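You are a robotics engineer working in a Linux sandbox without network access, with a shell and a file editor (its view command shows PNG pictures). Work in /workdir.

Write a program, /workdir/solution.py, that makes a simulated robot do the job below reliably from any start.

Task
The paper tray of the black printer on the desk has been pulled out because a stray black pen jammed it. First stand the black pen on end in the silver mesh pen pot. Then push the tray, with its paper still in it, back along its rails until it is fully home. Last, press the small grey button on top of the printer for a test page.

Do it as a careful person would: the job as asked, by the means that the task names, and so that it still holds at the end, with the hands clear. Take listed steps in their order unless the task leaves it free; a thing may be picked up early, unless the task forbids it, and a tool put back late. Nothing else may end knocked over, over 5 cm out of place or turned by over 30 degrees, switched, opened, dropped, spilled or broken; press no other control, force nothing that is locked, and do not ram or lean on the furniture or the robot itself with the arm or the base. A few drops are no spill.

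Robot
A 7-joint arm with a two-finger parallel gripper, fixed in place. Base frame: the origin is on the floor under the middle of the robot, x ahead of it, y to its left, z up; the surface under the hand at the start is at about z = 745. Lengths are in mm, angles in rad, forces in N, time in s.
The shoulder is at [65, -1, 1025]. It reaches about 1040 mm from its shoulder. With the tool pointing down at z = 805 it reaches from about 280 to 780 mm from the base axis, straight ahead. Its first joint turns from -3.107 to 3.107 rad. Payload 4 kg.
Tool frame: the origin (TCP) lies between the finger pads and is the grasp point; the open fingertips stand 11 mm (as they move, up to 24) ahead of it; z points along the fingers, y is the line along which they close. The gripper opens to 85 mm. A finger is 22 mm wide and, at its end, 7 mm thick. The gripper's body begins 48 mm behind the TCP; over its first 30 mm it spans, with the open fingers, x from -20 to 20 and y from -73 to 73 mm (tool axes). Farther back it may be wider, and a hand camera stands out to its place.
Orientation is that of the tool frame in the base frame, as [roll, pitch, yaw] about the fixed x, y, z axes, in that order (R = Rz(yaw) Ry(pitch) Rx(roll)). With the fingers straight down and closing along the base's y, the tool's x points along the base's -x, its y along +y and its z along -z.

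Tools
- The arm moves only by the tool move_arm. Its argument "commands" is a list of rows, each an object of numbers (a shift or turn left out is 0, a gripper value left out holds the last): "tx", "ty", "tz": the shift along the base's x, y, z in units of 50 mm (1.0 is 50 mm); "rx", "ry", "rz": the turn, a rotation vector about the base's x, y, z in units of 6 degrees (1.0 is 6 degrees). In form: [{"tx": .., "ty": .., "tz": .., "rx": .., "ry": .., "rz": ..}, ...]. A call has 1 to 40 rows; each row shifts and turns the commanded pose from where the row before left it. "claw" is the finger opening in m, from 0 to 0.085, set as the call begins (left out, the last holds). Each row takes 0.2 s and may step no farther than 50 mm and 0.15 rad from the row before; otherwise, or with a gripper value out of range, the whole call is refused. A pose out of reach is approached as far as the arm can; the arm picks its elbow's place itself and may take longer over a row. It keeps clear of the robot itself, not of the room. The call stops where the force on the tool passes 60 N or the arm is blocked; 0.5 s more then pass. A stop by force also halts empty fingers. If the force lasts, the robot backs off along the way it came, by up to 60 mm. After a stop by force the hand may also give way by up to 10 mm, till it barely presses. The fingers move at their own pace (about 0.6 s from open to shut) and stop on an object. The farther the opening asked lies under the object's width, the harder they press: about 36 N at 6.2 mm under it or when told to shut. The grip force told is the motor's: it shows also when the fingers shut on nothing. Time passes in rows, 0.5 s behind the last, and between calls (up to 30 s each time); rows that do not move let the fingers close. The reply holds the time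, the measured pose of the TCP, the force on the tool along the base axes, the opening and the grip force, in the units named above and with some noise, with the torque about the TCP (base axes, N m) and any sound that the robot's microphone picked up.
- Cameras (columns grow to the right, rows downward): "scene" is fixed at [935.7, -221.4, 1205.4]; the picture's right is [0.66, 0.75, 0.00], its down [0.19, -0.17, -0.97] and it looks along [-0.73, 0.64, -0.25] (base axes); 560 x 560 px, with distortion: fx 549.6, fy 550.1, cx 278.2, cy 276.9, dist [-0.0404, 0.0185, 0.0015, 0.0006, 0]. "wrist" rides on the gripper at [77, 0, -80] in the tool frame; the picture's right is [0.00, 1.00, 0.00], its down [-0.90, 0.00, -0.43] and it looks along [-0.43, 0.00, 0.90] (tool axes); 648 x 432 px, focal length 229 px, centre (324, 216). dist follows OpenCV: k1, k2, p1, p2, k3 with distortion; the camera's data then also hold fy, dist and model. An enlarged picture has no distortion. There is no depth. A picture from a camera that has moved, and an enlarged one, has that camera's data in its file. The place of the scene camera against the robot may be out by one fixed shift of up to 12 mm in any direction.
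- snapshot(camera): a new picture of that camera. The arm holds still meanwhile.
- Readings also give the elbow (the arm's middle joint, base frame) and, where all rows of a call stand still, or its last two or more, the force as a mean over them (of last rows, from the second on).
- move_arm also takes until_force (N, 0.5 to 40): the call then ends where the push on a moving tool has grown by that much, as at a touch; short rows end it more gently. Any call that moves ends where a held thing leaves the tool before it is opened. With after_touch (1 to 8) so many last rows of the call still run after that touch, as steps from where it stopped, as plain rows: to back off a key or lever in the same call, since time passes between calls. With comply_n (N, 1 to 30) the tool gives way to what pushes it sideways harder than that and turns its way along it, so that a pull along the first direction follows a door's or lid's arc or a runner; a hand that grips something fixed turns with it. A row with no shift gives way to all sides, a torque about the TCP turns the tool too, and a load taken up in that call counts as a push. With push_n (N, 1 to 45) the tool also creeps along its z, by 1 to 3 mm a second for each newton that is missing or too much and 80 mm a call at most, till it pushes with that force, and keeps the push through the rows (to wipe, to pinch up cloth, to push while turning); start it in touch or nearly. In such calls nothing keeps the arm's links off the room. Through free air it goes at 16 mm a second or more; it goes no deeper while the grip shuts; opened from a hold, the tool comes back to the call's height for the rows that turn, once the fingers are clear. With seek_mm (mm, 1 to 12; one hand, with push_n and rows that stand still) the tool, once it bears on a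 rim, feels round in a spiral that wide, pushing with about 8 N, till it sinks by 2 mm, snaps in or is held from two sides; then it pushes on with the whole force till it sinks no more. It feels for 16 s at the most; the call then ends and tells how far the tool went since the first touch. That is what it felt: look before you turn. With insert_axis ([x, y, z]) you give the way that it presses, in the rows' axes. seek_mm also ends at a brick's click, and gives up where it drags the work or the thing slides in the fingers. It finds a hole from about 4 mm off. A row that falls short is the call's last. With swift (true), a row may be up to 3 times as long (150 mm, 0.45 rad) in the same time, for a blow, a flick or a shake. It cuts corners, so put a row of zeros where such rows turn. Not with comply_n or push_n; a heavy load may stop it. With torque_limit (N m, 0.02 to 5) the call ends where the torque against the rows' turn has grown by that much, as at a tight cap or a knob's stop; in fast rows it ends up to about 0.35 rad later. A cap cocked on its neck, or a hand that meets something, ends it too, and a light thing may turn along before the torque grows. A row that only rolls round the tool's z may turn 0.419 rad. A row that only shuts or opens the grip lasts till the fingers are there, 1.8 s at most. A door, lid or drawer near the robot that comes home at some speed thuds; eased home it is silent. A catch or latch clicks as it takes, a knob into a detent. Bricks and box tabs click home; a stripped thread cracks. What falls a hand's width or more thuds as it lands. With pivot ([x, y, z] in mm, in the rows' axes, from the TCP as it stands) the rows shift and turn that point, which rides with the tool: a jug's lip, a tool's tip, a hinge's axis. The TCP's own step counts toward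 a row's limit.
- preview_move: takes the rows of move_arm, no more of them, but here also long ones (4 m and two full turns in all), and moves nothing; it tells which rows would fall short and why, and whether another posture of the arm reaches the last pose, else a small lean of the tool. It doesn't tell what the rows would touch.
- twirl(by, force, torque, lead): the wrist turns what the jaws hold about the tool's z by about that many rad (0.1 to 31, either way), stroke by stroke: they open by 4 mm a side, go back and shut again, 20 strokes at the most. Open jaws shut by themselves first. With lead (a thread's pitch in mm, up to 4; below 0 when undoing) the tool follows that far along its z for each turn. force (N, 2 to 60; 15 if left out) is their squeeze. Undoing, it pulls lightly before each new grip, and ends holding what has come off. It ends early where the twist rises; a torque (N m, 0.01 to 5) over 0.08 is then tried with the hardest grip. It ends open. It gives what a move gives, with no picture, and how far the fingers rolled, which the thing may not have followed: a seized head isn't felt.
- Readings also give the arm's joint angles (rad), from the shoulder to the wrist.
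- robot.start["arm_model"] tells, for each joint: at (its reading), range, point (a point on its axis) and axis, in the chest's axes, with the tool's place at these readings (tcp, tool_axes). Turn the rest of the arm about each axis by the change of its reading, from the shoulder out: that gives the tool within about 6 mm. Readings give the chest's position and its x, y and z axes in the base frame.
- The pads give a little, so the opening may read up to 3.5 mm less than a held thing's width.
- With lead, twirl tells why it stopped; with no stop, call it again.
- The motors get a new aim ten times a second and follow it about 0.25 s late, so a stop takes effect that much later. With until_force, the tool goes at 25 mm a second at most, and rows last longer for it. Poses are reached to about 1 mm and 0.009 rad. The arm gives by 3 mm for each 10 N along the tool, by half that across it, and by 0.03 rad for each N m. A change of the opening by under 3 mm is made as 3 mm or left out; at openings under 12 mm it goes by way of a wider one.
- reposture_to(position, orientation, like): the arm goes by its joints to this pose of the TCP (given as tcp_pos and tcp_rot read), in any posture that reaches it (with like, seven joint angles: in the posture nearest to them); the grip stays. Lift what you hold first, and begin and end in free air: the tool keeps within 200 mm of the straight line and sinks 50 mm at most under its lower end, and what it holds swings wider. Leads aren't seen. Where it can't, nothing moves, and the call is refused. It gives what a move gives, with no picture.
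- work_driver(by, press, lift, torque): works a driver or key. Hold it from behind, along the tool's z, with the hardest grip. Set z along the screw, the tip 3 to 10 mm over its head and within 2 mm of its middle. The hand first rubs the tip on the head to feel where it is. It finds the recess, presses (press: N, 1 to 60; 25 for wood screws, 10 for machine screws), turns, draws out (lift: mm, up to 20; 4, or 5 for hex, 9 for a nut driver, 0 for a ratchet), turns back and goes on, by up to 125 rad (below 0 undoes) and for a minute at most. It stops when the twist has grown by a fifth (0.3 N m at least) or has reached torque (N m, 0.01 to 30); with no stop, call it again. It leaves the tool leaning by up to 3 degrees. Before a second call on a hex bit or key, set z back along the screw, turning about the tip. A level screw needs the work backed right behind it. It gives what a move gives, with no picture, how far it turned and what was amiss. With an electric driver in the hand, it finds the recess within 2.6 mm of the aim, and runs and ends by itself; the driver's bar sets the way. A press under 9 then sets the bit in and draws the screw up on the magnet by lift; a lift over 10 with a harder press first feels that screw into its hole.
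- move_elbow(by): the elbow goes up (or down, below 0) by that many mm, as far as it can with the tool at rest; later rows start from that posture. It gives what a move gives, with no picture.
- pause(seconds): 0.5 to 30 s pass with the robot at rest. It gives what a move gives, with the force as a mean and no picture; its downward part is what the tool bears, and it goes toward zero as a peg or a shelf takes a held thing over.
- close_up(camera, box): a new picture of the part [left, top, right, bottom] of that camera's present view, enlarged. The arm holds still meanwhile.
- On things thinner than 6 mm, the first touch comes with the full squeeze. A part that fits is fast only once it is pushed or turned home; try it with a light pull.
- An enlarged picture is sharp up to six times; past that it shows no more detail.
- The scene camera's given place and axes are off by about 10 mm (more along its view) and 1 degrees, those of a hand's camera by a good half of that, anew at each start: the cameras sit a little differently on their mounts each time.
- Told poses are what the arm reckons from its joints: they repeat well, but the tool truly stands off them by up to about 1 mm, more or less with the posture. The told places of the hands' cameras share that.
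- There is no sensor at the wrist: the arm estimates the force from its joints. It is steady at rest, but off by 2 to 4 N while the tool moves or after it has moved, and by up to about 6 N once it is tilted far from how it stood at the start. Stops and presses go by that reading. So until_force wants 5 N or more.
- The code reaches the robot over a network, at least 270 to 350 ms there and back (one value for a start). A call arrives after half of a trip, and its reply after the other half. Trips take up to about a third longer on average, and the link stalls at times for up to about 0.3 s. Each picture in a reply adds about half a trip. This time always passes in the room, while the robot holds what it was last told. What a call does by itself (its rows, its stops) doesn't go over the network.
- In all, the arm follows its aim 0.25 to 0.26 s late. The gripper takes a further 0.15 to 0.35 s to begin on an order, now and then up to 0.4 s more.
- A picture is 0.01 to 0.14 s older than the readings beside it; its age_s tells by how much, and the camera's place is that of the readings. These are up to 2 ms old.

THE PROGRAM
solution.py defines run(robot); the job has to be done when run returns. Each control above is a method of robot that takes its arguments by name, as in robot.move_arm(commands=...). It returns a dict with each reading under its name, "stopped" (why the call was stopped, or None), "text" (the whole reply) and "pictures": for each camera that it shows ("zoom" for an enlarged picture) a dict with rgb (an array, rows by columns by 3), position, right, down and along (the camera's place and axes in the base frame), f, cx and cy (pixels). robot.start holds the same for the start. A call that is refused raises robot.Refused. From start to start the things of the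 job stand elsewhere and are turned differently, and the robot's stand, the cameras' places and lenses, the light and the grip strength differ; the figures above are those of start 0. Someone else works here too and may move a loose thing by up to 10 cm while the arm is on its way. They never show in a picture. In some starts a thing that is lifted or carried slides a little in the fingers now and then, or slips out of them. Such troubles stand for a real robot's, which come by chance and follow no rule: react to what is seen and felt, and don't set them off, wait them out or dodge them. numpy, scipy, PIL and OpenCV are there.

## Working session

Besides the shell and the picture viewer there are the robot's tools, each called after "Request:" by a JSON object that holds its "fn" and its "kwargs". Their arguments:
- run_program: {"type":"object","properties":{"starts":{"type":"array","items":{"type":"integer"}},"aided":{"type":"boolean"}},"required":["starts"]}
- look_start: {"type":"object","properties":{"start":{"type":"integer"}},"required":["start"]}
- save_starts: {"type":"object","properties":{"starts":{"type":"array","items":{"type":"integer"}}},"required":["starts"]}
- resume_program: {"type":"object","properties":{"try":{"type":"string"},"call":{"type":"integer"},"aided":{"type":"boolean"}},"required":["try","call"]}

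Start 0 reads:
time: 0.0
tcp_pos: [155.0, 342.9, 1176.4]
tcp_rot: [3.141, 0.0, -3.14]
ft_force: [0.0, 0.0, 0.0]
wrist_torque: [0.0, 0.0, 0.0]
width: 85.3
finger_force: 0.0
joint angles: [1.314, 0.105, 0.021, 1.33, -0.002, 1.705, 1.847]
elbow: [76.0, 41.0, 1443.0]
chest position: [0.1, 0.1, 1024.9]
chest axes: [[1.0, 0.0004, 0.0], [-0.0004, 1.0, 0.0], [0.0, 0.0, 1.0]]
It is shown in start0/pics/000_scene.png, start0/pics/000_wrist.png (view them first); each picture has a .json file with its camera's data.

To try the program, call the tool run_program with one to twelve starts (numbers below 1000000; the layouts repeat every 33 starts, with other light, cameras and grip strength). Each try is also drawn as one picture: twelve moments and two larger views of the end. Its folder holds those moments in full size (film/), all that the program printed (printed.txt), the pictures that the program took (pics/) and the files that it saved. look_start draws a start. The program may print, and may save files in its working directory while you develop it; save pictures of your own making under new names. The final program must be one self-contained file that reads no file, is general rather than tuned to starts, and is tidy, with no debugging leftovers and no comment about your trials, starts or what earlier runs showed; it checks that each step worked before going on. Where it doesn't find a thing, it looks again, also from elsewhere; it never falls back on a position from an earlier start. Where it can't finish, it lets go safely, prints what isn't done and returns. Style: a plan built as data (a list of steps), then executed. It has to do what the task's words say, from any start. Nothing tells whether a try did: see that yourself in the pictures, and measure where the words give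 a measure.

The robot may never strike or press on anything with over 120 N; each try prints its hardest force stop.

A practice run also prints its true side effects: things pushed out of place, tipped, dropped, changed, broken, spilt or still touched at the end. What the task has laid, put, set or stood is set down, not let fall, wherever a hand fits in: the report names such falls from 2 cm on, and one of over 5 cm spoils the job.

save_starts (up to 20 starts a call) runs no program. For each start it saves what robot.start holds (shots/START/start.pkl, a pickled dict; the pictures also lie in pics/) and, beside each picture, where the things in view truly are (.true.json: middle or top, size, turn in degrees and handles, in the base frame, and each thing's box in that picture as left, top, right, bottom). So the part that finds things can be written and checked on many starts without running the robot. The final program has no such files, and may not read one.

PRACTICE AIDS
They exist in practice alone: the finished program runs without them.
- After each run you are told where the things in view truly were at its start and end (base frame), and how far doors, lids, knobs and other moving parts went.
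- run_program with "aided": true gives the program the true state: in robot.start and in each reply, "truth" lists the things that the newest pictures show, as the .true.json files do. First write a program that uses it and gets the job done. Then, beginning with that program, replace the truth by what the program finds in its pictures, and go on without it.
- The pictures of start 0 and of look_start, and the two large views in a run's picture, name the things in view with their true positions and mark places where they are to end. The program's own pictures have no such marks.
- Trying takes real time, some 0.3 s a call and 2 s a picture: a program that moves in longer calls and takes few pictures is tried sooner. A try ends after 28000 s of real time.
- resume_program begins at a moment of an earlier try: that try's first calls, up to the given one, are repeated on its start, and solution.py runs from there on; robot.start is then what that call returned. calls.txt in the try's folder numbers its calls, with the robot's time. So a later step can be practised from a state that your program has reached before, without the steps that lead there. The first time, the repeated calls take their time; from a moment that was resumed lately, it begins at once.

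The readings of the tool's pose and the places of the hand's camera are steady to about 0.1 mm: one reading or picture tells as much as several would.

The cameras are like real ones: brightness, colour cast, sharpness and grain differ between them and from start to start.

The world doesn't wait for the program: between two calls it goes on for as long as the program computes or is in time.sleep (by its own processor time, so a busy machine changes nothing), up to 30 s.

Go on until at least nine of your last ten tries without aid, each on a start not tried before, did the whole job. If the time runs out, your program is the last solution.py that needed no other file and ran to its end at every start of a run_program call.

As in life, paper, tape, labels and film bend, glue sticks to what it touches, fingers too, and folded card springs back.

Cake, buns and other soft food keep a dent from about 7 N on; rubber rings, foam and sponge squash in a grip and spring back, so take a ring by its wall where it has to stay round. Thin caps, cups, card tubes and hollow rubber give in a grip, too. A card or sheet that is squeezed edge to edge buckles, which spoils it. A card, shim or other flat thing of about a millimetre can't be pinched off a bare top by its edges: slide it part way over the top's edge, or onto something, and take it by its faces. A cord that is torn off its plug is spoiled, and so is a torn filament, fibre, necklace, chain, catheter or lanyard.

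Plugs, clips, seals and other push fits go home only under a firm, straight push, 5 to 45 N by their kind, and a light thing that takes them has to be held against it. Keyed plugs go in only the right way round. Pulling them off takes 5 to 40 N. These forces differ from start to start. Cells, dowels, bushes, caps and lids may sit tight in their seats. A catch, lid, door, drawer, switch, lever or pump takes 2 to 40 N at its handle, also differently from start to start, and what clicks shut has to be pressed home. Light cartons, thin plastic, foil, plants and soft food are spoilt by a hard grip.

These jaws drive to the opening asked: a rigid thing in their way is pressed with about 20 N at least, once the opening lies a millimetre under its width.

```bash
cd /workdir; ls -laR . | head -50; cat start0/pics/*.json; nproc; free -g; python3 -c "import cv2,scipy,numpy;print(cv2.__version__,scipy.__version__,numpy.__version__)"; pip list 2>/dev/null
```

```text
.:
total 16
drwxr-xr-x  4 agent agent 4096 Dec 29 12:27 .
drwxr-xr-x 22 root  root  4096 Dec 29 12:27 ..
drwxr-xr-x  2 agent agent 4096 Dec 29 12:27 pics
drwxr-xr-x  3 agent agent 4096 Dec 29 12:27 start0

./pics:
total 8
drwxr-xr-x 2 agent agent 4096 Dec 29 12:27 .
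drwxr-xr-x 4 agent agent 4096 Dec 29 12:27 ..

./start0:
total 12
drwxr-xr-x 3 agent agent 4096 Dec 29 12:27 .
drwxr-xr-x 4 agent agent 4096 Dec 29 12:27 ..
drwxr-xr-x 2 agent agent 4096 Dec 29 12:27 pics

./start0/pics:
total 840
drwxr-xr-x 2 agent agent   4096 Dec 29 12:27 .
drwxr-xr-x 3 agent agent   4096 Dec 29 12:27 ..
-rw-r--r-- 1 agent agent    271 Jan  1  1970 000_scene.json
-rw-r--r-- 1 agent agent 456923 Jan  1  1970 000_scene.png
-rw-r--r-- 1 agent agent    189 Jan  1  1970 000_wrist.json
-rw-r--r-- 1 agent agent 384423 Jan  1  1970 000_wrist.png
{"position": [935.7, -221.4, 1205.4], "right": [0.6603, 0.751, 0.0], "down": [0.1892, -0.1664, -0.9677], "along": [-0.7267, 0.639, -0.252], "f": 549.6, "cx": 278.2, "cy": 276.9, "fy": 550.1, "dist": [-0.0404, 0.0185, 0.0015, 0.0006, 0], "model": "radial", "age_s": 0.034}{"position": [77.2, 343.1, 1257.2], "right": [-0.001, 1.0, 0.0016], "down": [0.9024, 0.0002, 0.431], "along": [0.431, 0.0019, -0.9024], "f": 229.2, "cx": 324.0, "cy": 216.0, "age_s": 0.025}2
               total        used        free      shared  buff/cache   available
Mem:               3           0           3           0           0           3
Swap:              0           0           0
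4.12.0 1.16.1 2.3.5
```

View /workdir/start0/pics/000_scene.png

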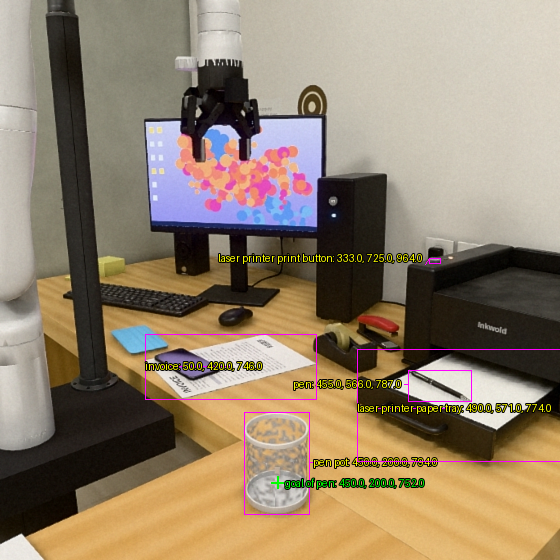

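View /workdir/start0/pics/000_wrist.png

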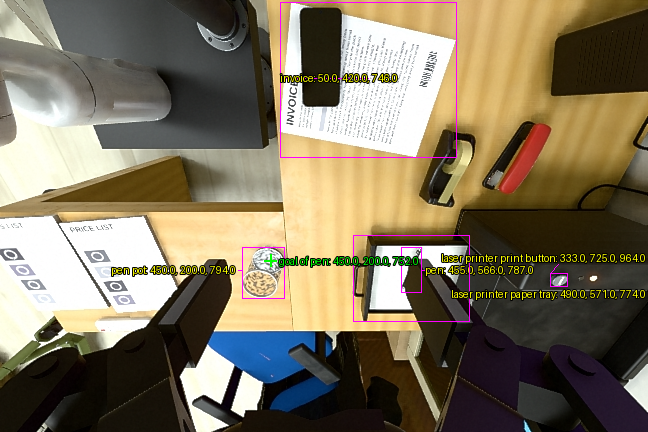

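Request:
{"fn": "save_starts", "kwargs": {"starts": [0,1,2,3,4,5,6,7,8,9,10,11,12,13,14,15,16,17,18,19]}}

```text
shots/0: start.pkl, pics/000_scene.true.json, pics/000_wrist.true.json
shots/1: start.pkl, pics/000_scene.true.json, pics/000_wrist.true.json
shots/2: start.pkl, pics/000_scene.true.json, pics/000_wrist.true.json
shots/3: start.pkl, pics/000_scene.true.json, pics/000_wrist.true.json
shots/4: start.pkl, pics/000_scene.true.json, pics/000_wrist.true.json
shots/5: start.pkl, pics/000_scene.true.json, pics/000_wrist.true.json
shots/6: start.pkl, pics/000_scene.true.json, pics/000_wrist.true.json
shots/7: start.pkl, pics/000_scene.true.json, pics/000_wrist.true.json
shots/8: start.pkl, pics/000_scene.true.json, pics/000_wrist.true.json
shots/9: start.pkl, pics/000_scene.true.json, pics/000_wrist.true.json
shots/10: start.pkl, pics/000_scene.true.json, pics/000_wrist.true.json
shots/11: start.pkl, pics/000_scene.true.json, pics/000_wrist.true.json
shots/12: start.pkl, pics/000_scene.true.json, pics/000_wrist.true.json
shots/13: start.pkl, pics/000_scene.true.json, pics/000_wrist.true.json
shots/14: start.pkl, pics/000_scene.true.json, pics/000_wrist.true.json
shots/15: start.pkl, pics/000_scene.true.json, pics/000_wrist.true.json
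shots/16: start.pkl, pics/000_scene.true.json, pics/000_wrist.true.json
shots/17: start.pkl, pics/000_scene.true.json, pics/000_wrist.true.json
shots/18: start.pkl, pics/000_scene.true.json, pics/000_wrist.true.json
shots/19: start.pkl, pics/000_scene.true.json, pics/000_wrist.true.json
```

```bash
cd /workdir; ls -R shots/0; cat shots/0/pics/*.true.json; python3 -c "
import pickle
d=pickle.load(open('shots/0/start.pkl','rb'))
for k,v in d.items():
    if k=='pictures':
        for c,p in v.items(): print(c,{a:(b if a!='rgb' else b.shape) for a,b in p.items()})
    else: print(k,repr(v))
"
```

```text
shots/0:
pics
start.pkl

shots/0/pics:
000_scene.json
000_scene.png
000_scene.true.json
000_wrist.json
000_wrist.png
000_wrist.true.json
{"time_s": 0.0, "things": [{"name": "pen", "centre": [455.0, 566.0, 787.0], "size": [142.0, 12.0, 10.0], "yaw": -11.0, "tilt": 0, "foot_top_z": [782.0, 792.0], "box": [408, 370, 471, 401]}, {"name": "pen pot", "centre": [450.0, 200.0, 794.0], "size": [80.0, 80.0, 98.0], "yaw": 90.0, "tilt": 0, "foot_top_z": [745.0, 843.0], "box": [244, 412, 309, 514]}, {"name": "laser printer paper tray", "centre": [490.0, 571.0, 774.0], "handles": [[490.0, 429.0, 785.0]], "moves": "slides", "axis": [0.0, -1.0, 0.0], "now": 220.0, "shut_open": [0.0, 246.0], "box": [357, 349, 562, 461]}, {"name": "laser printer print button", "centre": [333.0, 725.0, 964.0], "handles": [[333.0, 725.0, 968.0]], "moves": "slides", "axis": [0.0, 0.0, -1.0], "now": -0.0, "shut_open": [0.0, 3.0], "box": [429, 258, 440, 263]}, {"name": "invoice", "centre": [50.0, 420.0, 746.0], "size": [210.0, 297.0, 2.0], "yaw": 170.0, "tilt": 0, "foot_top_z": [745.0, 747.0], "box": [145, 334, 316, 399]}]}{"time_s": 0.0, "things": [{"name": "pen", "centre": [455.0, 566.0, 787.0], "size": [142.0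, 12.0, 10.0], "yaw": -11.0, "tilt": 0, "foot_top_z": [782.0, 792.0], "box": [401, 247, 421, 292]}, {"name": "pen pot", "centre": [450.0, 200.0, 794.0], "size": [80.0, 80.0, 98.0], "yaw": 90.0, "tilt": 0, "foot_top_z": [745.0, 843.0], "box": [242, 247, 284, 298]}, {"name": "laser printer paper tray", "centre": [490.0, 571.0, 774.0], "handles": [[490.0, 429.0, 785.0]], "moves": "slides", "axis": [0.0, -1.0, 0.0], "now": 220.0, "shut_open": [0.0, 246.0], "box": [353, 235, 469, 321]}, {"name": "laser printer print button", "centre": [333.0, 725.0, 964.0], "handles": [[333.0, 725.0, 968.0]], "moves": "slides", "axis": [0.0, 0.0, -1.0], "now": -0.0, "shut_open": [0.0, 3.0], "box": [550, 273, 567, 286]}, {"name": "invoice", "centre": [50.0, 420.0, 746.0], "size": [210.0, 297.0, 2.0], "yaw": 170.0, "tilt": 0, "foot_top_z": [745.0, 747.0], "box": [280, 2, 456, 157]}]}stopped None
text 'time: 0.0\ntcp_pos: [155.0, 342.9, 1176.4]\ntcp_rot: [3.141, 0.0, -3.14]\nft_force: [0.0, 0.0, 0.0]\nwrist_torque: [0.0, 0.0, 0.0]\nwidth: 85.3\nfinger_force: 0.0\njoint angles: [1.314, 0.105, 0.021, 1.33, -0.002, 1.705, 1.847]\nelbow: [76.0, 41.0, 1443.0]\nchest position: [0.1, 0.1, 1024.9]\nchest axes: [[1.0, 0.0004, 0.0], [-0.0004, 1.0, 0.0], [0.0, 0.0, 1.0]]'
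time 0.0
tcp_pos [155.0, 342.9, 1176.4]
tcp_rot [3.141, 0.0, -3.14]
ft_force [0.0, 0.0, 0.0]
wrist_torque [0.0, 0.0, 0.0]
width 85.3
finger_force 0.0
joint angles [1.314, 0.105, 0.021, 1.33, -0.002, 1.705, 1.847]
elbow [76.0, 41.0, 1443.0]
chest position [0.1, 0.1, 1024.9]
chest axes [[1.0, 0.0004, 0.0], [-0.0004, 1.0, 0.0], [0.0, 0.0, 1.0]]
scene {'position': array([ 935.7, -221.4, 1205.4]), 'right': array([0.6603, 0.751 , 0.    ]), 'down': array([ 0.1892, -0.1664, -0.9677]), 'along': array([-0.7267,  0.639 , -0.252 ]), 'f': 549.6, 'cx': 278.2, 'cy': 276.9, 'fy': 550.1, 'dist': array([-0.0404,  0.0185,  0.0015,  0.0006,  0.    ]), 'model': 'radial', 'age_s': 0.034, 'rgb': (560, 560, 3)}
wrist {'position': array([  77.2,  343.1, 1257.2]), 'right': array([-0.001 ,  1.    ,  0.0016]), 'down': array([9.024e-01, 2.000e-04, 4.310e-01]), 'along': array([ 0.431 ,  0.0019, -0.9024]), 'f': 229.2, 'cx': 324.0, 'cy': 216.0, 'age_s': 0.025, 'rgb': (432, 648, 3)}
arm_model {'at': [1.31493, 0.1042, 0.02042, 1.33081, -0.00157, 1.70571, 1.84743], 'range': [[-3.05433, 3.05433], [-2.19911, 2.19911], [-3.05433, 3.05433], [0.03491, 2.53073], [-3.05433, 3.05433], [-2.04204, 2.04204], [-3.05433, 3.05433]], 'point': [[60.0, 0.0, -128.4], [65.2, -1.4, 0.0], [76.9, 18.2, 209.2], [76.3, 41.1, 418.5], [126.4, 241.6, 446.7], [154.8, 342.6, 461.0], [154.8, 342.8, 293.6]], 'axis': [[0.0, 0.0, 1.0], [-0.9675, 0.253, 0.0], [-0.0263, -0.1007, -0.9946], [-0.9621, 0.2727, -0.0021], [-0.2699, -0.9533, -0.1354], [-0.9622, 0.2725, -0.0005], [-0.0008, -0.0007, 1.0]], 'slides': [False, False, False, False, False, False, False], 'tcp': [154.9, 342.9, 151.5], 'tool_axes': [[-1.0, -0.0007, -0.0008], [-0.0007, 1.0, 0.0007], [0.0008, 0.0007, -1.0]]}
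```

Request:
{"fn": "save_starts", "kwargs": {"starts": [20,21,22,23,24,25,26,27,28,29,30,31,32,33,34,35,66,67,99,100]}}

```text
shots/20: start.pkl, pics/000_scene.true.json, pics/000_wrist.true.json
shots/21: start.pkl, pics/000_scene.true.json, pics/000_wrist.true.json
shots/22: start.pkl, pics/000_scene.true.json, pics/000_wrist.true.json
shots/23: start.pkl, pics/000_scene.true.json, pics/000_wrist.true.json
shots/24: start.pkl, pics/000_scene.true.json, pics/000_wrist.true.json
shots/25: start.pkl, pics/000_scene.true.json, pics/000_wrist.true.json
shots/26: start.pkl, pics/000_scene.true.json, pics/000_wrist.true.json
shots/27: start.pkl, pics/000_scene.true.json, pics/000_wrist.true.json
shots/28: start.pkl, pics/000_scene.true.json, pics/000_wrist.true.json
shots/29: start.pkl, pics/000_scene.true.json, pics/000_wrist.true.json
shots/30: start.pkl, pics/000_scene.true.json, pics/000_wrist.true.json
shots/31: start.pkl, pics/000_scene.true.json, pics/000_wrist.true.json
shots/32: start.pkl, pics/000_scene.true.json, pics/000_wrist.true.json
shots/33: start.pkl, pics/000_scene.true.json, pics/000_wrist.true.json
shots/34: start.pkl, pics/000_scene.true.json, pics/000_wrist.true.json
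shots/35: start.pkl, pics/000_scene.true.json, pics/000_wrist.true.json
shots/66: start.pkl, pics/000_scene.true.json, pics/000_wrist.true.json
shots/67: start.pkl, pics/000_scene.true.json, pics/000_wrist.true.json
shots/99: start.pkl, pics/000_scene.true.json, pics/000_wrist.true.json
shots/100: start.pkl, pics/000_scene.true.json, pics/000_wrist.true.json
```

```bash
cd /workdir; cat > tab.py <<'E'
import pickle,json,glob,os
import numpy as np
for s in sorted(int(x) for x in os.listdir('shots')):
    d=pickle.load(open(f'shots/{s}/start.pkl','rb'))
    T={}
    for c in('scene','wrist'):
        for t in json.load(open(f'shots/{s}/pics/000_{c}.true.json'))['things']: T[t['name']]=t
    g=lambda n,k:T.get(n,{}).get(k)
    print(s,'tcp',d['tcp_pos'],d['tcp_rot'][2],'cam',d['pictures']['scene']['position'],'chest',d['chest position'])
    print('    pen',g('pen','centre'),g('pen','yaw'),g('pen','size'),'pot',g('pen pot','centre'),g('pen pot','size'),'tray',g('laser printer paper tray','centre'),g('laser printer paper tray','handles'),g('laser printer paper tray','axis'),g('laser printer paper tray','now'),'btn',g('laser printer print button','handles'), [k for k in T if k not in('pen','pen pot','laser printer paper tray','laser printer print button')])
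E
python3 tab.py
```

```text
0 tcp [155.0, 342.9, 1176.4] -3.14 cam [ 935.7 -221.4 1205.4] chest [0.1, 0.1, 1024.9]
    pen [455.0, 566.0, 787.0] -11.0 [142.0, 12.0, 10.0] pot [450.0, 200.0, 794.0] [80.0, 80.0, 98.0] tray [490.0, 571.0, 774.0] [[490.0, 429.0, 785.0]] [0.0, -1.0, 0.0] 220.0 btn [[333.0, 725.0, 968.0]] ['invoice']
1 tcp [180.1, 330.3, 1191.9] 3.141 cam [ 563.2 -455.  1153.4] chest [0.1, 0.0, 1024.7]
    pen [425.0, 581.0, 787.0] 165.0 [142.0, 12.0, 10.0] pot [350.0, 200.0, 794.0] [80.0, 80.0, 98.0] tray [390.0, 571.0, 774.0] [[390.0, 429.0, 785.0]] [0.0, -1.0, 0.0] 220.0 btn [[233.0, 725.0, 968.0]] []
2 tcp [338.5, 310.8, 1170.4] -3.14 cam [ 768.  -312.3 1221.3] chest [-0.1, 0.0, 1024.8]
    pen [385.0, 541.0, 787.0] -58.0 [142.0, 12.0, 10.0] pot [350.0, 200.0, 794.0] [80.0, 80.0, 98.0] tray [390.0, 571.0, 774.0] [[390.0, 429.0, 785.0]] [0.0, -1.0, 0.0] 220.0 btn [[233.0, 725.0, 968.0]] []
3 tcp [178.2, 387.6, 1127.9] 3.14 cam [ 778.  -298.8 1198.5] chest [0.1, 0.1, 1024.7]
    pen [360.0, 592.0, 787.0] -79.0 [142.0, 12.0, 10.0] pot [350.0, 200.0, 794.0] [80.0, 80.0, 98.0] tray [390.0, 571.0, 774.0] [[390.0, 429.0, 785.0]] [0.0, -1.0, 0.0] 220.0 btn [[233.0, 725.0, 968.0]] ['tape dispenser', 'invoice']
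4 tcp [88.3, 364.9, 1127.8] -3.14 cam [-566.2  328.5 1158.7] chest [-0.2, 0.1, 1024.9]
    pen [422.0, 567.0, 787.0] -27.0 [142.0, 12.0, 10.0] pot [350.0, 250.0, 794.0] [80.0, 80.0, 98.0] tray [390.0, 621.0, 774.0] [[390.0, 479.0, 785.0]] [0.0, -1.0, 0.0] 220.0 btn [[233.0, 775.0, 968.0]] ['invoice', 'mobile phone']
5 tcp [376.8, 0.1, 1127.9] 3.14 cam [ -352.7 -1104.4  1405.9] chest [0.0, 0.1, 1024.8]
    pen [580.0, -360.0, 787.0] -3.0 [142.0, 12.0, 10.0] pot [200.0, -350.0, 794.0] [80.0, 80.0, 98.0] tray [571.0, -390.0, 774.0] [[429.0, -390.0, 785.0]] [-1.0, 0.0, 0.0] 220.0 btn [[725.0, -233.0, 968.0]] ['invoice', 'mobile phone', 'computer power button', 'tape dispenser']
6 tcp [283.7, -246.9, 1181.8] -3.142 cam [-389.7 -587.7 1321. ] chest [0.2, -0.1, 1024.8]
    pen [536.0, -404.0, 787.0] -50.0 [142.0, 12.0, 10.0] pot [200.0, -400.0, 794.0] [80.0, 80.0, 98.0] tray [571.0, -440.0, 774.0] [[429.0, -440.0, 785.0]] [-1.0, 0.0, 0.0] 220.0 btn [[725.0, -283.0, 968.0]] []
7 tcp [256.1, -275.8, 1166.0] -3.142 cam [-265.8 -835.8 1269.2] chest [-0.0, -0.1, 1024.8]
    pen [555.0, -414.0, 787.0] -102.0 [142.0, 12.0, 10.0] pot [200.0, -350.0, 794.0] [80.0, 80.0, 98.0] tray [571.0, -390.0, 774.0] [[429.0, -390.0, 785.0]] [-1.0, 0.0, 0.0] 220.0 btn [[725.0, -233.0, 968.0]] []
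8 tcp [148.3, -346.0, 1127.9] -3.142 cam [   81.5 -1023.6  1273.1] chest [-0.2, 0.1, 1025.0]
    pen [611.0, -369.0, 787.0] -8.0 [142.0, 12.0, 10.0] pot [200.0, -350.0, 794.0] [80.0, 80.0, 98.0] tray [571.0, -390.0, 774.0] [[429.0, -390.0, 785.0]] [-1.0, 0.0, 0.0] 220.0 btn [[725.0, -233.0, 968.0]] []
9 tcp [124.0, 355.6, 1128.2] -3.138 cam [1065.8   -8.9 1152.2] chest [-0.1, 0.1, 1024.8]
    pen [428.0, 494.0, 787.0] -164.0 [142.0, 12.0, 10.0] pot [350.0, 200.0, 794.0] [80.0, 80.0, 98.0] tray [390.0, 571.0, 774.0] [[390.0, 429.0, 785.0]] [0.0, -1.0, 0.0] 220.0 btn [[233.0, 725.0, 968.0]] ['invoice', 'mobile phone', 'tape dispenser']
10 tcp [157.4, 397.8, 1127.2] -3.14 cam [1099.   108.1 1232.8] chest [-0.1, 0.0, 1025.0]
    pen [443.0, 602.0, 787.0] 137.0 [142.0, 12.0, 10.0] pot [350.0, 200.0, 794.0] [80.0, 80.0, 98.0] tray [390.0, 571.0, 774.0] [[390.0, 429.0, 785.0]] [0.0, -1.0, 0.0] 220.0 btn [[233.0, 725.0, 968.0]] ['tape dispenser', 'invoice', 'computer power button']
11 tcp [383.1, 179.9, 1127.9] -3.14 cam [-814.   530.9 1499.8] chest [0.0, 0.1, 1024.9]
    pen [476.0, 545.0, 787.0] -79.0 [142.0, 12.0, 10.0] pot [350.0, 200.0, 794.0] [80.0, 80.0, 98.0] tray [390.0, 571.0, 774.0] [[390.0, 429.0, 785.0]] [0.0, -1.0, 0.0] 220.0 btn [[233.0, 725.0, 968.0]] []
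12 tcp [161.8, 339.4, 1185.0] 3.142 cam [1010.8 -130.  1145.1] chest [0.1, 0.0, 1024.9]
    pen [447.0, 517.0, 787.0] -40.0 [142.0, 12.0, 10.0] pot [400.0, 200.0, 794.0] [80.0, 80.0, 98.0] tray [440.0, 571.0, 774.0] [[440.0, 429.0, 785.0]] [0.0, -1.0, 0.0] 220.0 btn [[283.0, 725.0, 968.0]] []
13 tcp [21.9, 375.2, 1190.7] 3.141 cam [1236.9 -326.9 1198. ] chest [-0.0, 0.1, 1024.7]
    pen [440.0, 577.0, 787.0] 118.0 [142.0, 12.0, 10.0] pot [450.0, 200.0, 794.0] [80.0, 80.0, 98.0] tray [490.0, 571.0, 774.0] [[490.0, 429.0, 785.0]] [0.0, -1.0, 0.0] 220.0 btn [[333.0, 725.0, 968.0]] ['computer power button', 'mobile phone', 'invoice']
14 tcp [427.4, 171.2, 1127.6] 3.142 cam [ 962.3  -98.1 1248.6] chest [-0.1, 0.1, 1024.8]
    pen [359.0, 611.0, 787.0] 145.0 [142.0, 12.0, 10.0] pot [350.0, 200.0, 794.0] [80.0, 80.0, 98.0] tray [390.0, 571.0, 774.0] [[390.0, 429.0, 785.0]] [0.0, -1.0, 0.0] 220.0 btn [[233.0, 725.0, 968.0]] []
15 tcp [227.2, 299.8, 1207.0] -3.141 cam [-475.2  575.9 1304. ] chest [0.0, 0.1, 1024.9]
    pen [465.0, 584.0, 787.0] -128.0 [142.0, 12.0, 10.0] pot [400.0, 250.0, 794.0] [80.0, 80.0, 98.0] tray [440.0, 621.0, 774.0] [[440.0, 479.0, 785.0]] [0.0, -1.0, 0.0] 220.0 btn [[283.0, 775.0, 968.0]] []
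16 tcp [376.3, -17.3, 1198.7] -3.141 cam [   60.7 -1031.9  1275. ] chest [0.0, -0.1, 1024.8]
    pen [591.0, -493.0, 787.0] -16.0 [142.0, 12.0, 10.0] pot [200.0, -400.0, 794.0] [80.0, 80.0, 98.0] tray [571.0, -440.0, 774.0] [[429.0, -440.0, 785.0]] [-1.0, 0.0, 0.0] 220.0 btn [[725.0, -283.0, 968.0]] ['computer power button']
17 tcp [456.6, 56.1, 1127.7] -3.141 cam [ 955.3 -166.4 1311.4] chest [-0.1, -0.0, 1024.9]
    pen [480.0, 587.0, 787.0] -160.0 [142.0, 12.0, 10.0] pot [400.0, 200.0, 794.0] [80.0, 80.0, 98.0] tray [440.0, 571.0, 774.0] [[440.0, 429.0, 785.0]] [0.0, -1.0, 0.0] 220.0 btn [[283.0, 725.0, 968.0]] ['price list']
18 tcp [240.3, -289.6, 1189.5] 3.141 cam [-334.8 -713.5 1229.7] chest [-0.1, -0.0, 1024.7]
    pen [688.0, -440.0, 787.0] -122.0 [142.0, 12.0, 10.0] pot [250.0, -400.0, 794.0] [80.0, 80.0, 98.0] tray [621.0, -440.0, 774.0] [[479.0, -440.0, 785.0]] [-1.0, 0.0, 0.0] 220.0 btn [[775.0, -283.0, 968.0]] []
19 tcp [110.5, 359.6, 1152.3] -3.141 cam [ 681.1 -371.9 1289. ] chest [-0.0, 0.1, 1024.8]
    pen [548.0, 563.0, 787.0] 116.0 [142.0, 12.0, 10.0] pot [450.0, 200.0, 794.0] [80.0, 80.0, 98.0] tray [490.0, 571.0, 774.0] [[490.0, 429.0, 785.0]] [0.0, -1.0, 0.0] 220.0 btn [[333.0, 725.0, 968.0]] ['mobile phone', 'invoice', 'computer power button']
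20 tcp [375.7, 15.2, 1127.3] -3.14 cam [  645.6 -1034.9  1273.6] chest [0.1, 0.0, 1024.9]
    pen [550.0, -468.0, 787.0] 101.0 [142.0, 12.0, 10.0] pot [200.0, -400.0, 794.0] [80.0, 80.0, 98.0] tray [571.0, -440.0, 774.0] [[429.0, -440.0, 785.0]] [-1.0, 0.0, 0.0] 220.0 btn [[725.0, -283.0, 968.0]] ['mobile phone', 'invoice', 'computer power button', 'face mask']
21 tcp [280.1, -251.2, 1193.8] -3.142 cam [-221.2 -819.6 1249.6] chest [-0.0, -0.0, 1024.8]
    pen [640.0, -360.0, 787.0] 54.0 [142.0, 12.0, 10.0] pot [250.0, -350.0, 794.0] [80.0, 80.0, 98.0] tray [621.0, -390.0, 774.0] [[479.0, -390.0, 785.0]] [-1.0, 0.0, 0.0] 220.0 btn [[775.0, -233.0, 968.0]] []
22 tcp [348.5, 142.9, 1220.9] 3.14 cam [1045.5  325.6 1353.5] chest [0.0, -0.1, 1024.8]
    pen [366.0, 606.0, 787.0] 112.0 [142.0, 12.0, 10.0] pot [350.0, 200.0, 794.0] [80.0, 80.0, 98.0] tray [390.0, 571.0, 774.0] [[390.0, 429.0, 785.0]] [0.0, -1.0, 0.0] 220.0 btn [[233.0, 725.0, 968.0]] []
23 tcp [428.7, 151.7, 1187.0] 3.141 cam [1013.    24.6 1257.6] chest [0.0, 0.0, 1024.8]
    pen [318.0, 620.0, 787.0] -66.0 [142.0, 12.0, 10.0] pot [350.0, 250.0, 794.0] [80.0, 80.0, 98.0] tray [390.0, 621.0, 774.0] [[390.0, 479.0, 785.0]] [0.0, -1.0, 0.0] 220.0 btn [[233.0, 775.0, 968.0]] []
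24 tcp [358.8, 114.4, 1196.5] 3.141 cam [ 615.9 -736.8 1287.1] chest [-0.1, 0.0, 1024.8]
    pen [382.0, 687.0, 787.0] 15.0 [142.0, 12.0, 10.0] pot [350.0, 250.0, 794.0] [80.0, 80.0, 98.0] tray [390.0, 621.0, 774.0] [[390.0, 479.0, 785.0]] [0.0, -1.0, 0.0] 220.0 btn [[233.0, 775.0, 968.0]] []
25 tcp [88.5, 365.4, 1199.4] -3.14 cam [ 773.9 -638.6 1515.9] chest [0.1, -0.0, 1024.8]
    pen [419.0, 565.0, 787.0] -35.0 [142.0, 12.0, 10.0] pot [350.0, 200.0, 794.0] [80.0, 80.0, 98.0] tray [390.0, 571.0, 774.0] [[390.0, 429.0, 785.0]] [0.0, -1.0, 0.0] 220.0 btn [[233.0, 725.0, 968.0]] []
26 tcp [306.8, -216.4, 1205.6] -3.142 cam [   59.9 -1071.2  1244.7] chest [-0.2, -0.0, 1024.9]
    pen [597.0, -411.0, 787.0] -100.0 [142.0, 12.0, 10.0] pot [200.0, -350.0, 794.0] [80.0, 80.0, 98.0] tray [571.0, -390.0, 774.0] [[429.0, -390.0, 785.0]] [-1.0, 0.0, 0.0] 220.0 btn [[725.0, -233.0, 968.0]] []
27 tcp [231.2, 296.4, 1127.7] -3.14 cam [1114.7   85.7 1182.8] chest [0.1, 0.0, 1024.8]
    pen [429.0, 609.0, 787.0] -26.0 [142.0, 12.0, 10.0] pot [400.0, 200.0, 794.0] [80.0, 80.0, 98.0] tray [440.0, 571.0, 774.0] [[440.0, 429.0, 785.0]] [0.0, -1.0, 0.0] 220.0 btn [[283.0, 725.0, 968.0]] []
28 tcp [447.4, 107.2, 1127.4] -3.14 cam [1090.8  179.9 1240.3] chest [0.0, -0.2, 1024.8]
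    pen [341.0, 547.0, 787.0] -104.0 [142.0, 12.0, 10.0] pot [350.0, 200.0, 794.0] [80.0, 80.0, 98.0] tray [390.0, 571.0, 774.0] [[390.0, 429.0, 785.0]] [0.0, -1.0, 0.0] 220.0 btn [[233.0, 725.0, 968.0]] []
29 tcp [-57.9, 371.0, 1127.7] 3.14 cam [ 649.9 -377.3 1147. ] chest [-0.1, -0.0, 1024.9]
    pen [431.0, 517.0, 787.0] 25.0 [142.0, 12.0, 10.0] pot [350.0, 200.0, 794.0] [80.0, 80.0, 98.0] tray [390.0, 571.0, 774.0] [[390.0, 429.0, 785.0]] [0.0, -1.0, 0.0] 220.0 btn [[233.0, 725.0, 968.0]] ['mobile phone', 'invoice', 'computer power button', 'face mask']
30 tcp [446.8, 107.9, 1127.5] 3.141 cam [1074.1   47.8 1290.6] chest [-0.1, -0.1, 1024.6]
    pen [502.0, 552.0, 787.0] 85.0 [142.0, 12.0, 10.0] pot [400.0, 200.0, 794.0] [80.0, 80.0, 98.0] tray [440.0, 571.0, 774.0] [[440.0, 429.0, 785.0]] [0.0, -1.0, 0.0] 220.0 btn [[283.0, 725.0, 968.0]] []
31 tcp [167.9, 337.0, 1127.7] -3.14 cam [ 936.1 -111.7 1304.7] chest [-0.1, -0.1, 1024.8]
    pen [389.0, 534.0, 787.0] -45.0 [142.0, 12.0, 10.0] pot [350.0, 200.0, 794.0] [80.0, 80.0, 98.0] tray [390.0, 571.0, 774.0] [[390.0, 429.0, 785.0]] [0.0, -1.0, 0.0] 220.0 btn [[233.0, 725.0, 968.0]] ['invoice']
32 tcp [377.1, 263.4, 1127.7] 3.142 cam [ 904.8 -166.7 1229.6] chest [-0.2, -0.0, 1024.9]
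    pen [404.0, 577.0, 787.0] 156.0 [142.0, 12.0, 10.0] pot [350.0, 250.0, 794.0] [80.0, 80.0, 98.0] tray [390.0, 621.0, 774.0] [[390.0, 479.0, 785.0]] [0.0, -1.0, 0.0] 220.0 btn [[233.0, 775.0, 968.0]] []
33 tcp [168.7, 336.4, 1183.4] -3.14 cam [ 783.  -318.3 1295.8] chest [-0.1, 0.1, 1024.9]
    pen [455.0, 566.0, 787.0] -11.0 [142.0, 12.0, 10.0] pot [450.0, 200.0, 794.0] [80.0, 80.0, 98.0] tray [490.0, 571.0, 774.0] [[490.0, 429.0, 785.0]] [0.0, -1.0, 0.0] 220.0 btn [[333.0, 725.0, 968.0]] []
34 tcp [-2.6, 376.4, 1128.1] -3.14 cam [ 792.5 -286.4 1198. ] chest [0.1, 0.2, 1024.8]
    pen [425.0, 581.0, 787.0] 165.0 [142.0, 12.0, 10.0] pot [350.0, 200.0, 794.0] [80.0, 80.0, 98.0] tray [390.0, 571.0, 774.0] [[390.0, 429.0, 785.0]] [0.0, -1.0, 0.0] 220.0 btn [[233.0, 725.0, 968.0]] ['invoice', 'mobile phone', 'computer power button', 'tape dispenser']
35 tcp [208.0, 313.4, 1127.6] -3.14 cam [ 931.  -134.9 1254.3] chest [-0.1, 0.1, 1024.7]
    pen [385.0, 541.0, 787.0] -58.0 [142.0, 12.0, 10.0] pot [350.0, 200.0, 794.0] [80.0, 80.0, 98.0] tray [390.0, 571.0, 774.0] [[390.0, 429.0, 785.0]] [0.0, -1.0, 0.0] 220.0 btn [[233.0, 725.0, 968.0]] []
66 tcp [447.9, 104.0, 1127.3] -3.139 cam [ 826.9 -270.6 1336.3] chest [-0.2, -0.0, 1025.0]
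    pen [455.0, 566.0, 787.0] -11.0 [142.0, 12.0, 10.0] pot [450.0, 200.0, 794.0] [80.0, 80.0, 98.0] tray [490.0, 571.0, 774.0] [[490.0, 429.0, 785.0]] [0.0, -1.0, 0.0] 220.0 btn [[333.0, 725.0, 968.0]] []
67 tcp [200.9, 318.2, 1127.5] -3.142 cam [ 956.4 -112.3 1323.2] chest [-0.1, 0.0, 1024.8]
    pen [425.0, 581.0, 787.0] 165.0 [142.0, 12.0, 10.0] pot [350.0, 200.0, 794.0] [80.0, 80.0, 98.0] tray [390.0, 571.0, 774.0] [[390.0, 429.0, 785.0]] [0.0, -1.0, 0.0] 220.0 btn [[233.0, 725.0, 968.0]] []
99 tcp [58.3, 371.0, 1178.7] -3.138 cam [1065.7  150.9 1326.1] chest [0.0, 0.0, 1024.7]
    pen [455.0, 566.0, 787.0] -11.0 [142.0, 12.0, 10.0] pot [450.0, 200.0, 794.0] [80.0, 80.0, 98.0] tray [490.0, 571.0, 774.0] [[490.0, 429.0, 785.0]] [0.0, -1.0, 0.0] 220.0 btn [[333.0, 725.0, 968.0]] ['computer power button', 'mobile phone', 'invoice']
100 tcp [-45.6, 373.6, 1165.1] -3.14 cam [-612.5  454.5 1212.2] chest [0.0, 0.0, 1024.7]
    pen [425.0, 581.0, 787.0] 165.0 [142.0, 12.0, 10.0] pot [350.0, 200.0, 794.0] [80.0, 80.0, 98.0] tray [390.0, 571.0, 774.0] [[390.0, 429.0, 785.0]] [0.0, -1.0, 0.0] 220.0 btn [[233.0, 725.0, 968.0]] ['mobile phone', 'invoice']
```

```bash
cd /workdir; mkdir -p my; cat > mont.py <<'E'
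import pickle,sys,cv2,numpy as np
def mont(ims,cols,path,w=None):
    if w: ims=[cv2.resize(i,(w,int(i.shape[0]*w/i.shape[1])),interpolation=cv2.INTER_AREA) for i in ims]
    H=max(i.shape[0] for i in ims);W=max(i.shape[1] for i in ims)
    rows=(len(ims)+cols-1)//cols
    o=np.zeros((rows*H,cols*W,3),np.uint8)
    for k,i in enumerate(ims):
        o[k//cols*H:k//cols*H+i.shape[0],k%cols*W:k%cols*W+i.shape[1]]=i
    cv2.imwrite(path,o[...,::-1])
if __name__=='__main__':
    for c in('scene','wrist'):
      for b in range(3):
        ims=[]
        for s in range(b*12,b*12+12):
            d=pickle.load(open(f'shots/{s}/start.pkl','rb'))
            i=d['pictures'][c]['rgb'].copy()
            cv2.putText(i,str(s),(5,30),0,1,(255,0,0),2)
            ims.append(i)
        mont(ims,4 if c=='scene' else 3,f'my/{c}{b}.png',w=460 if c=='scene' else 600)
E
python3 mont.py
```

```text
(no output)
```

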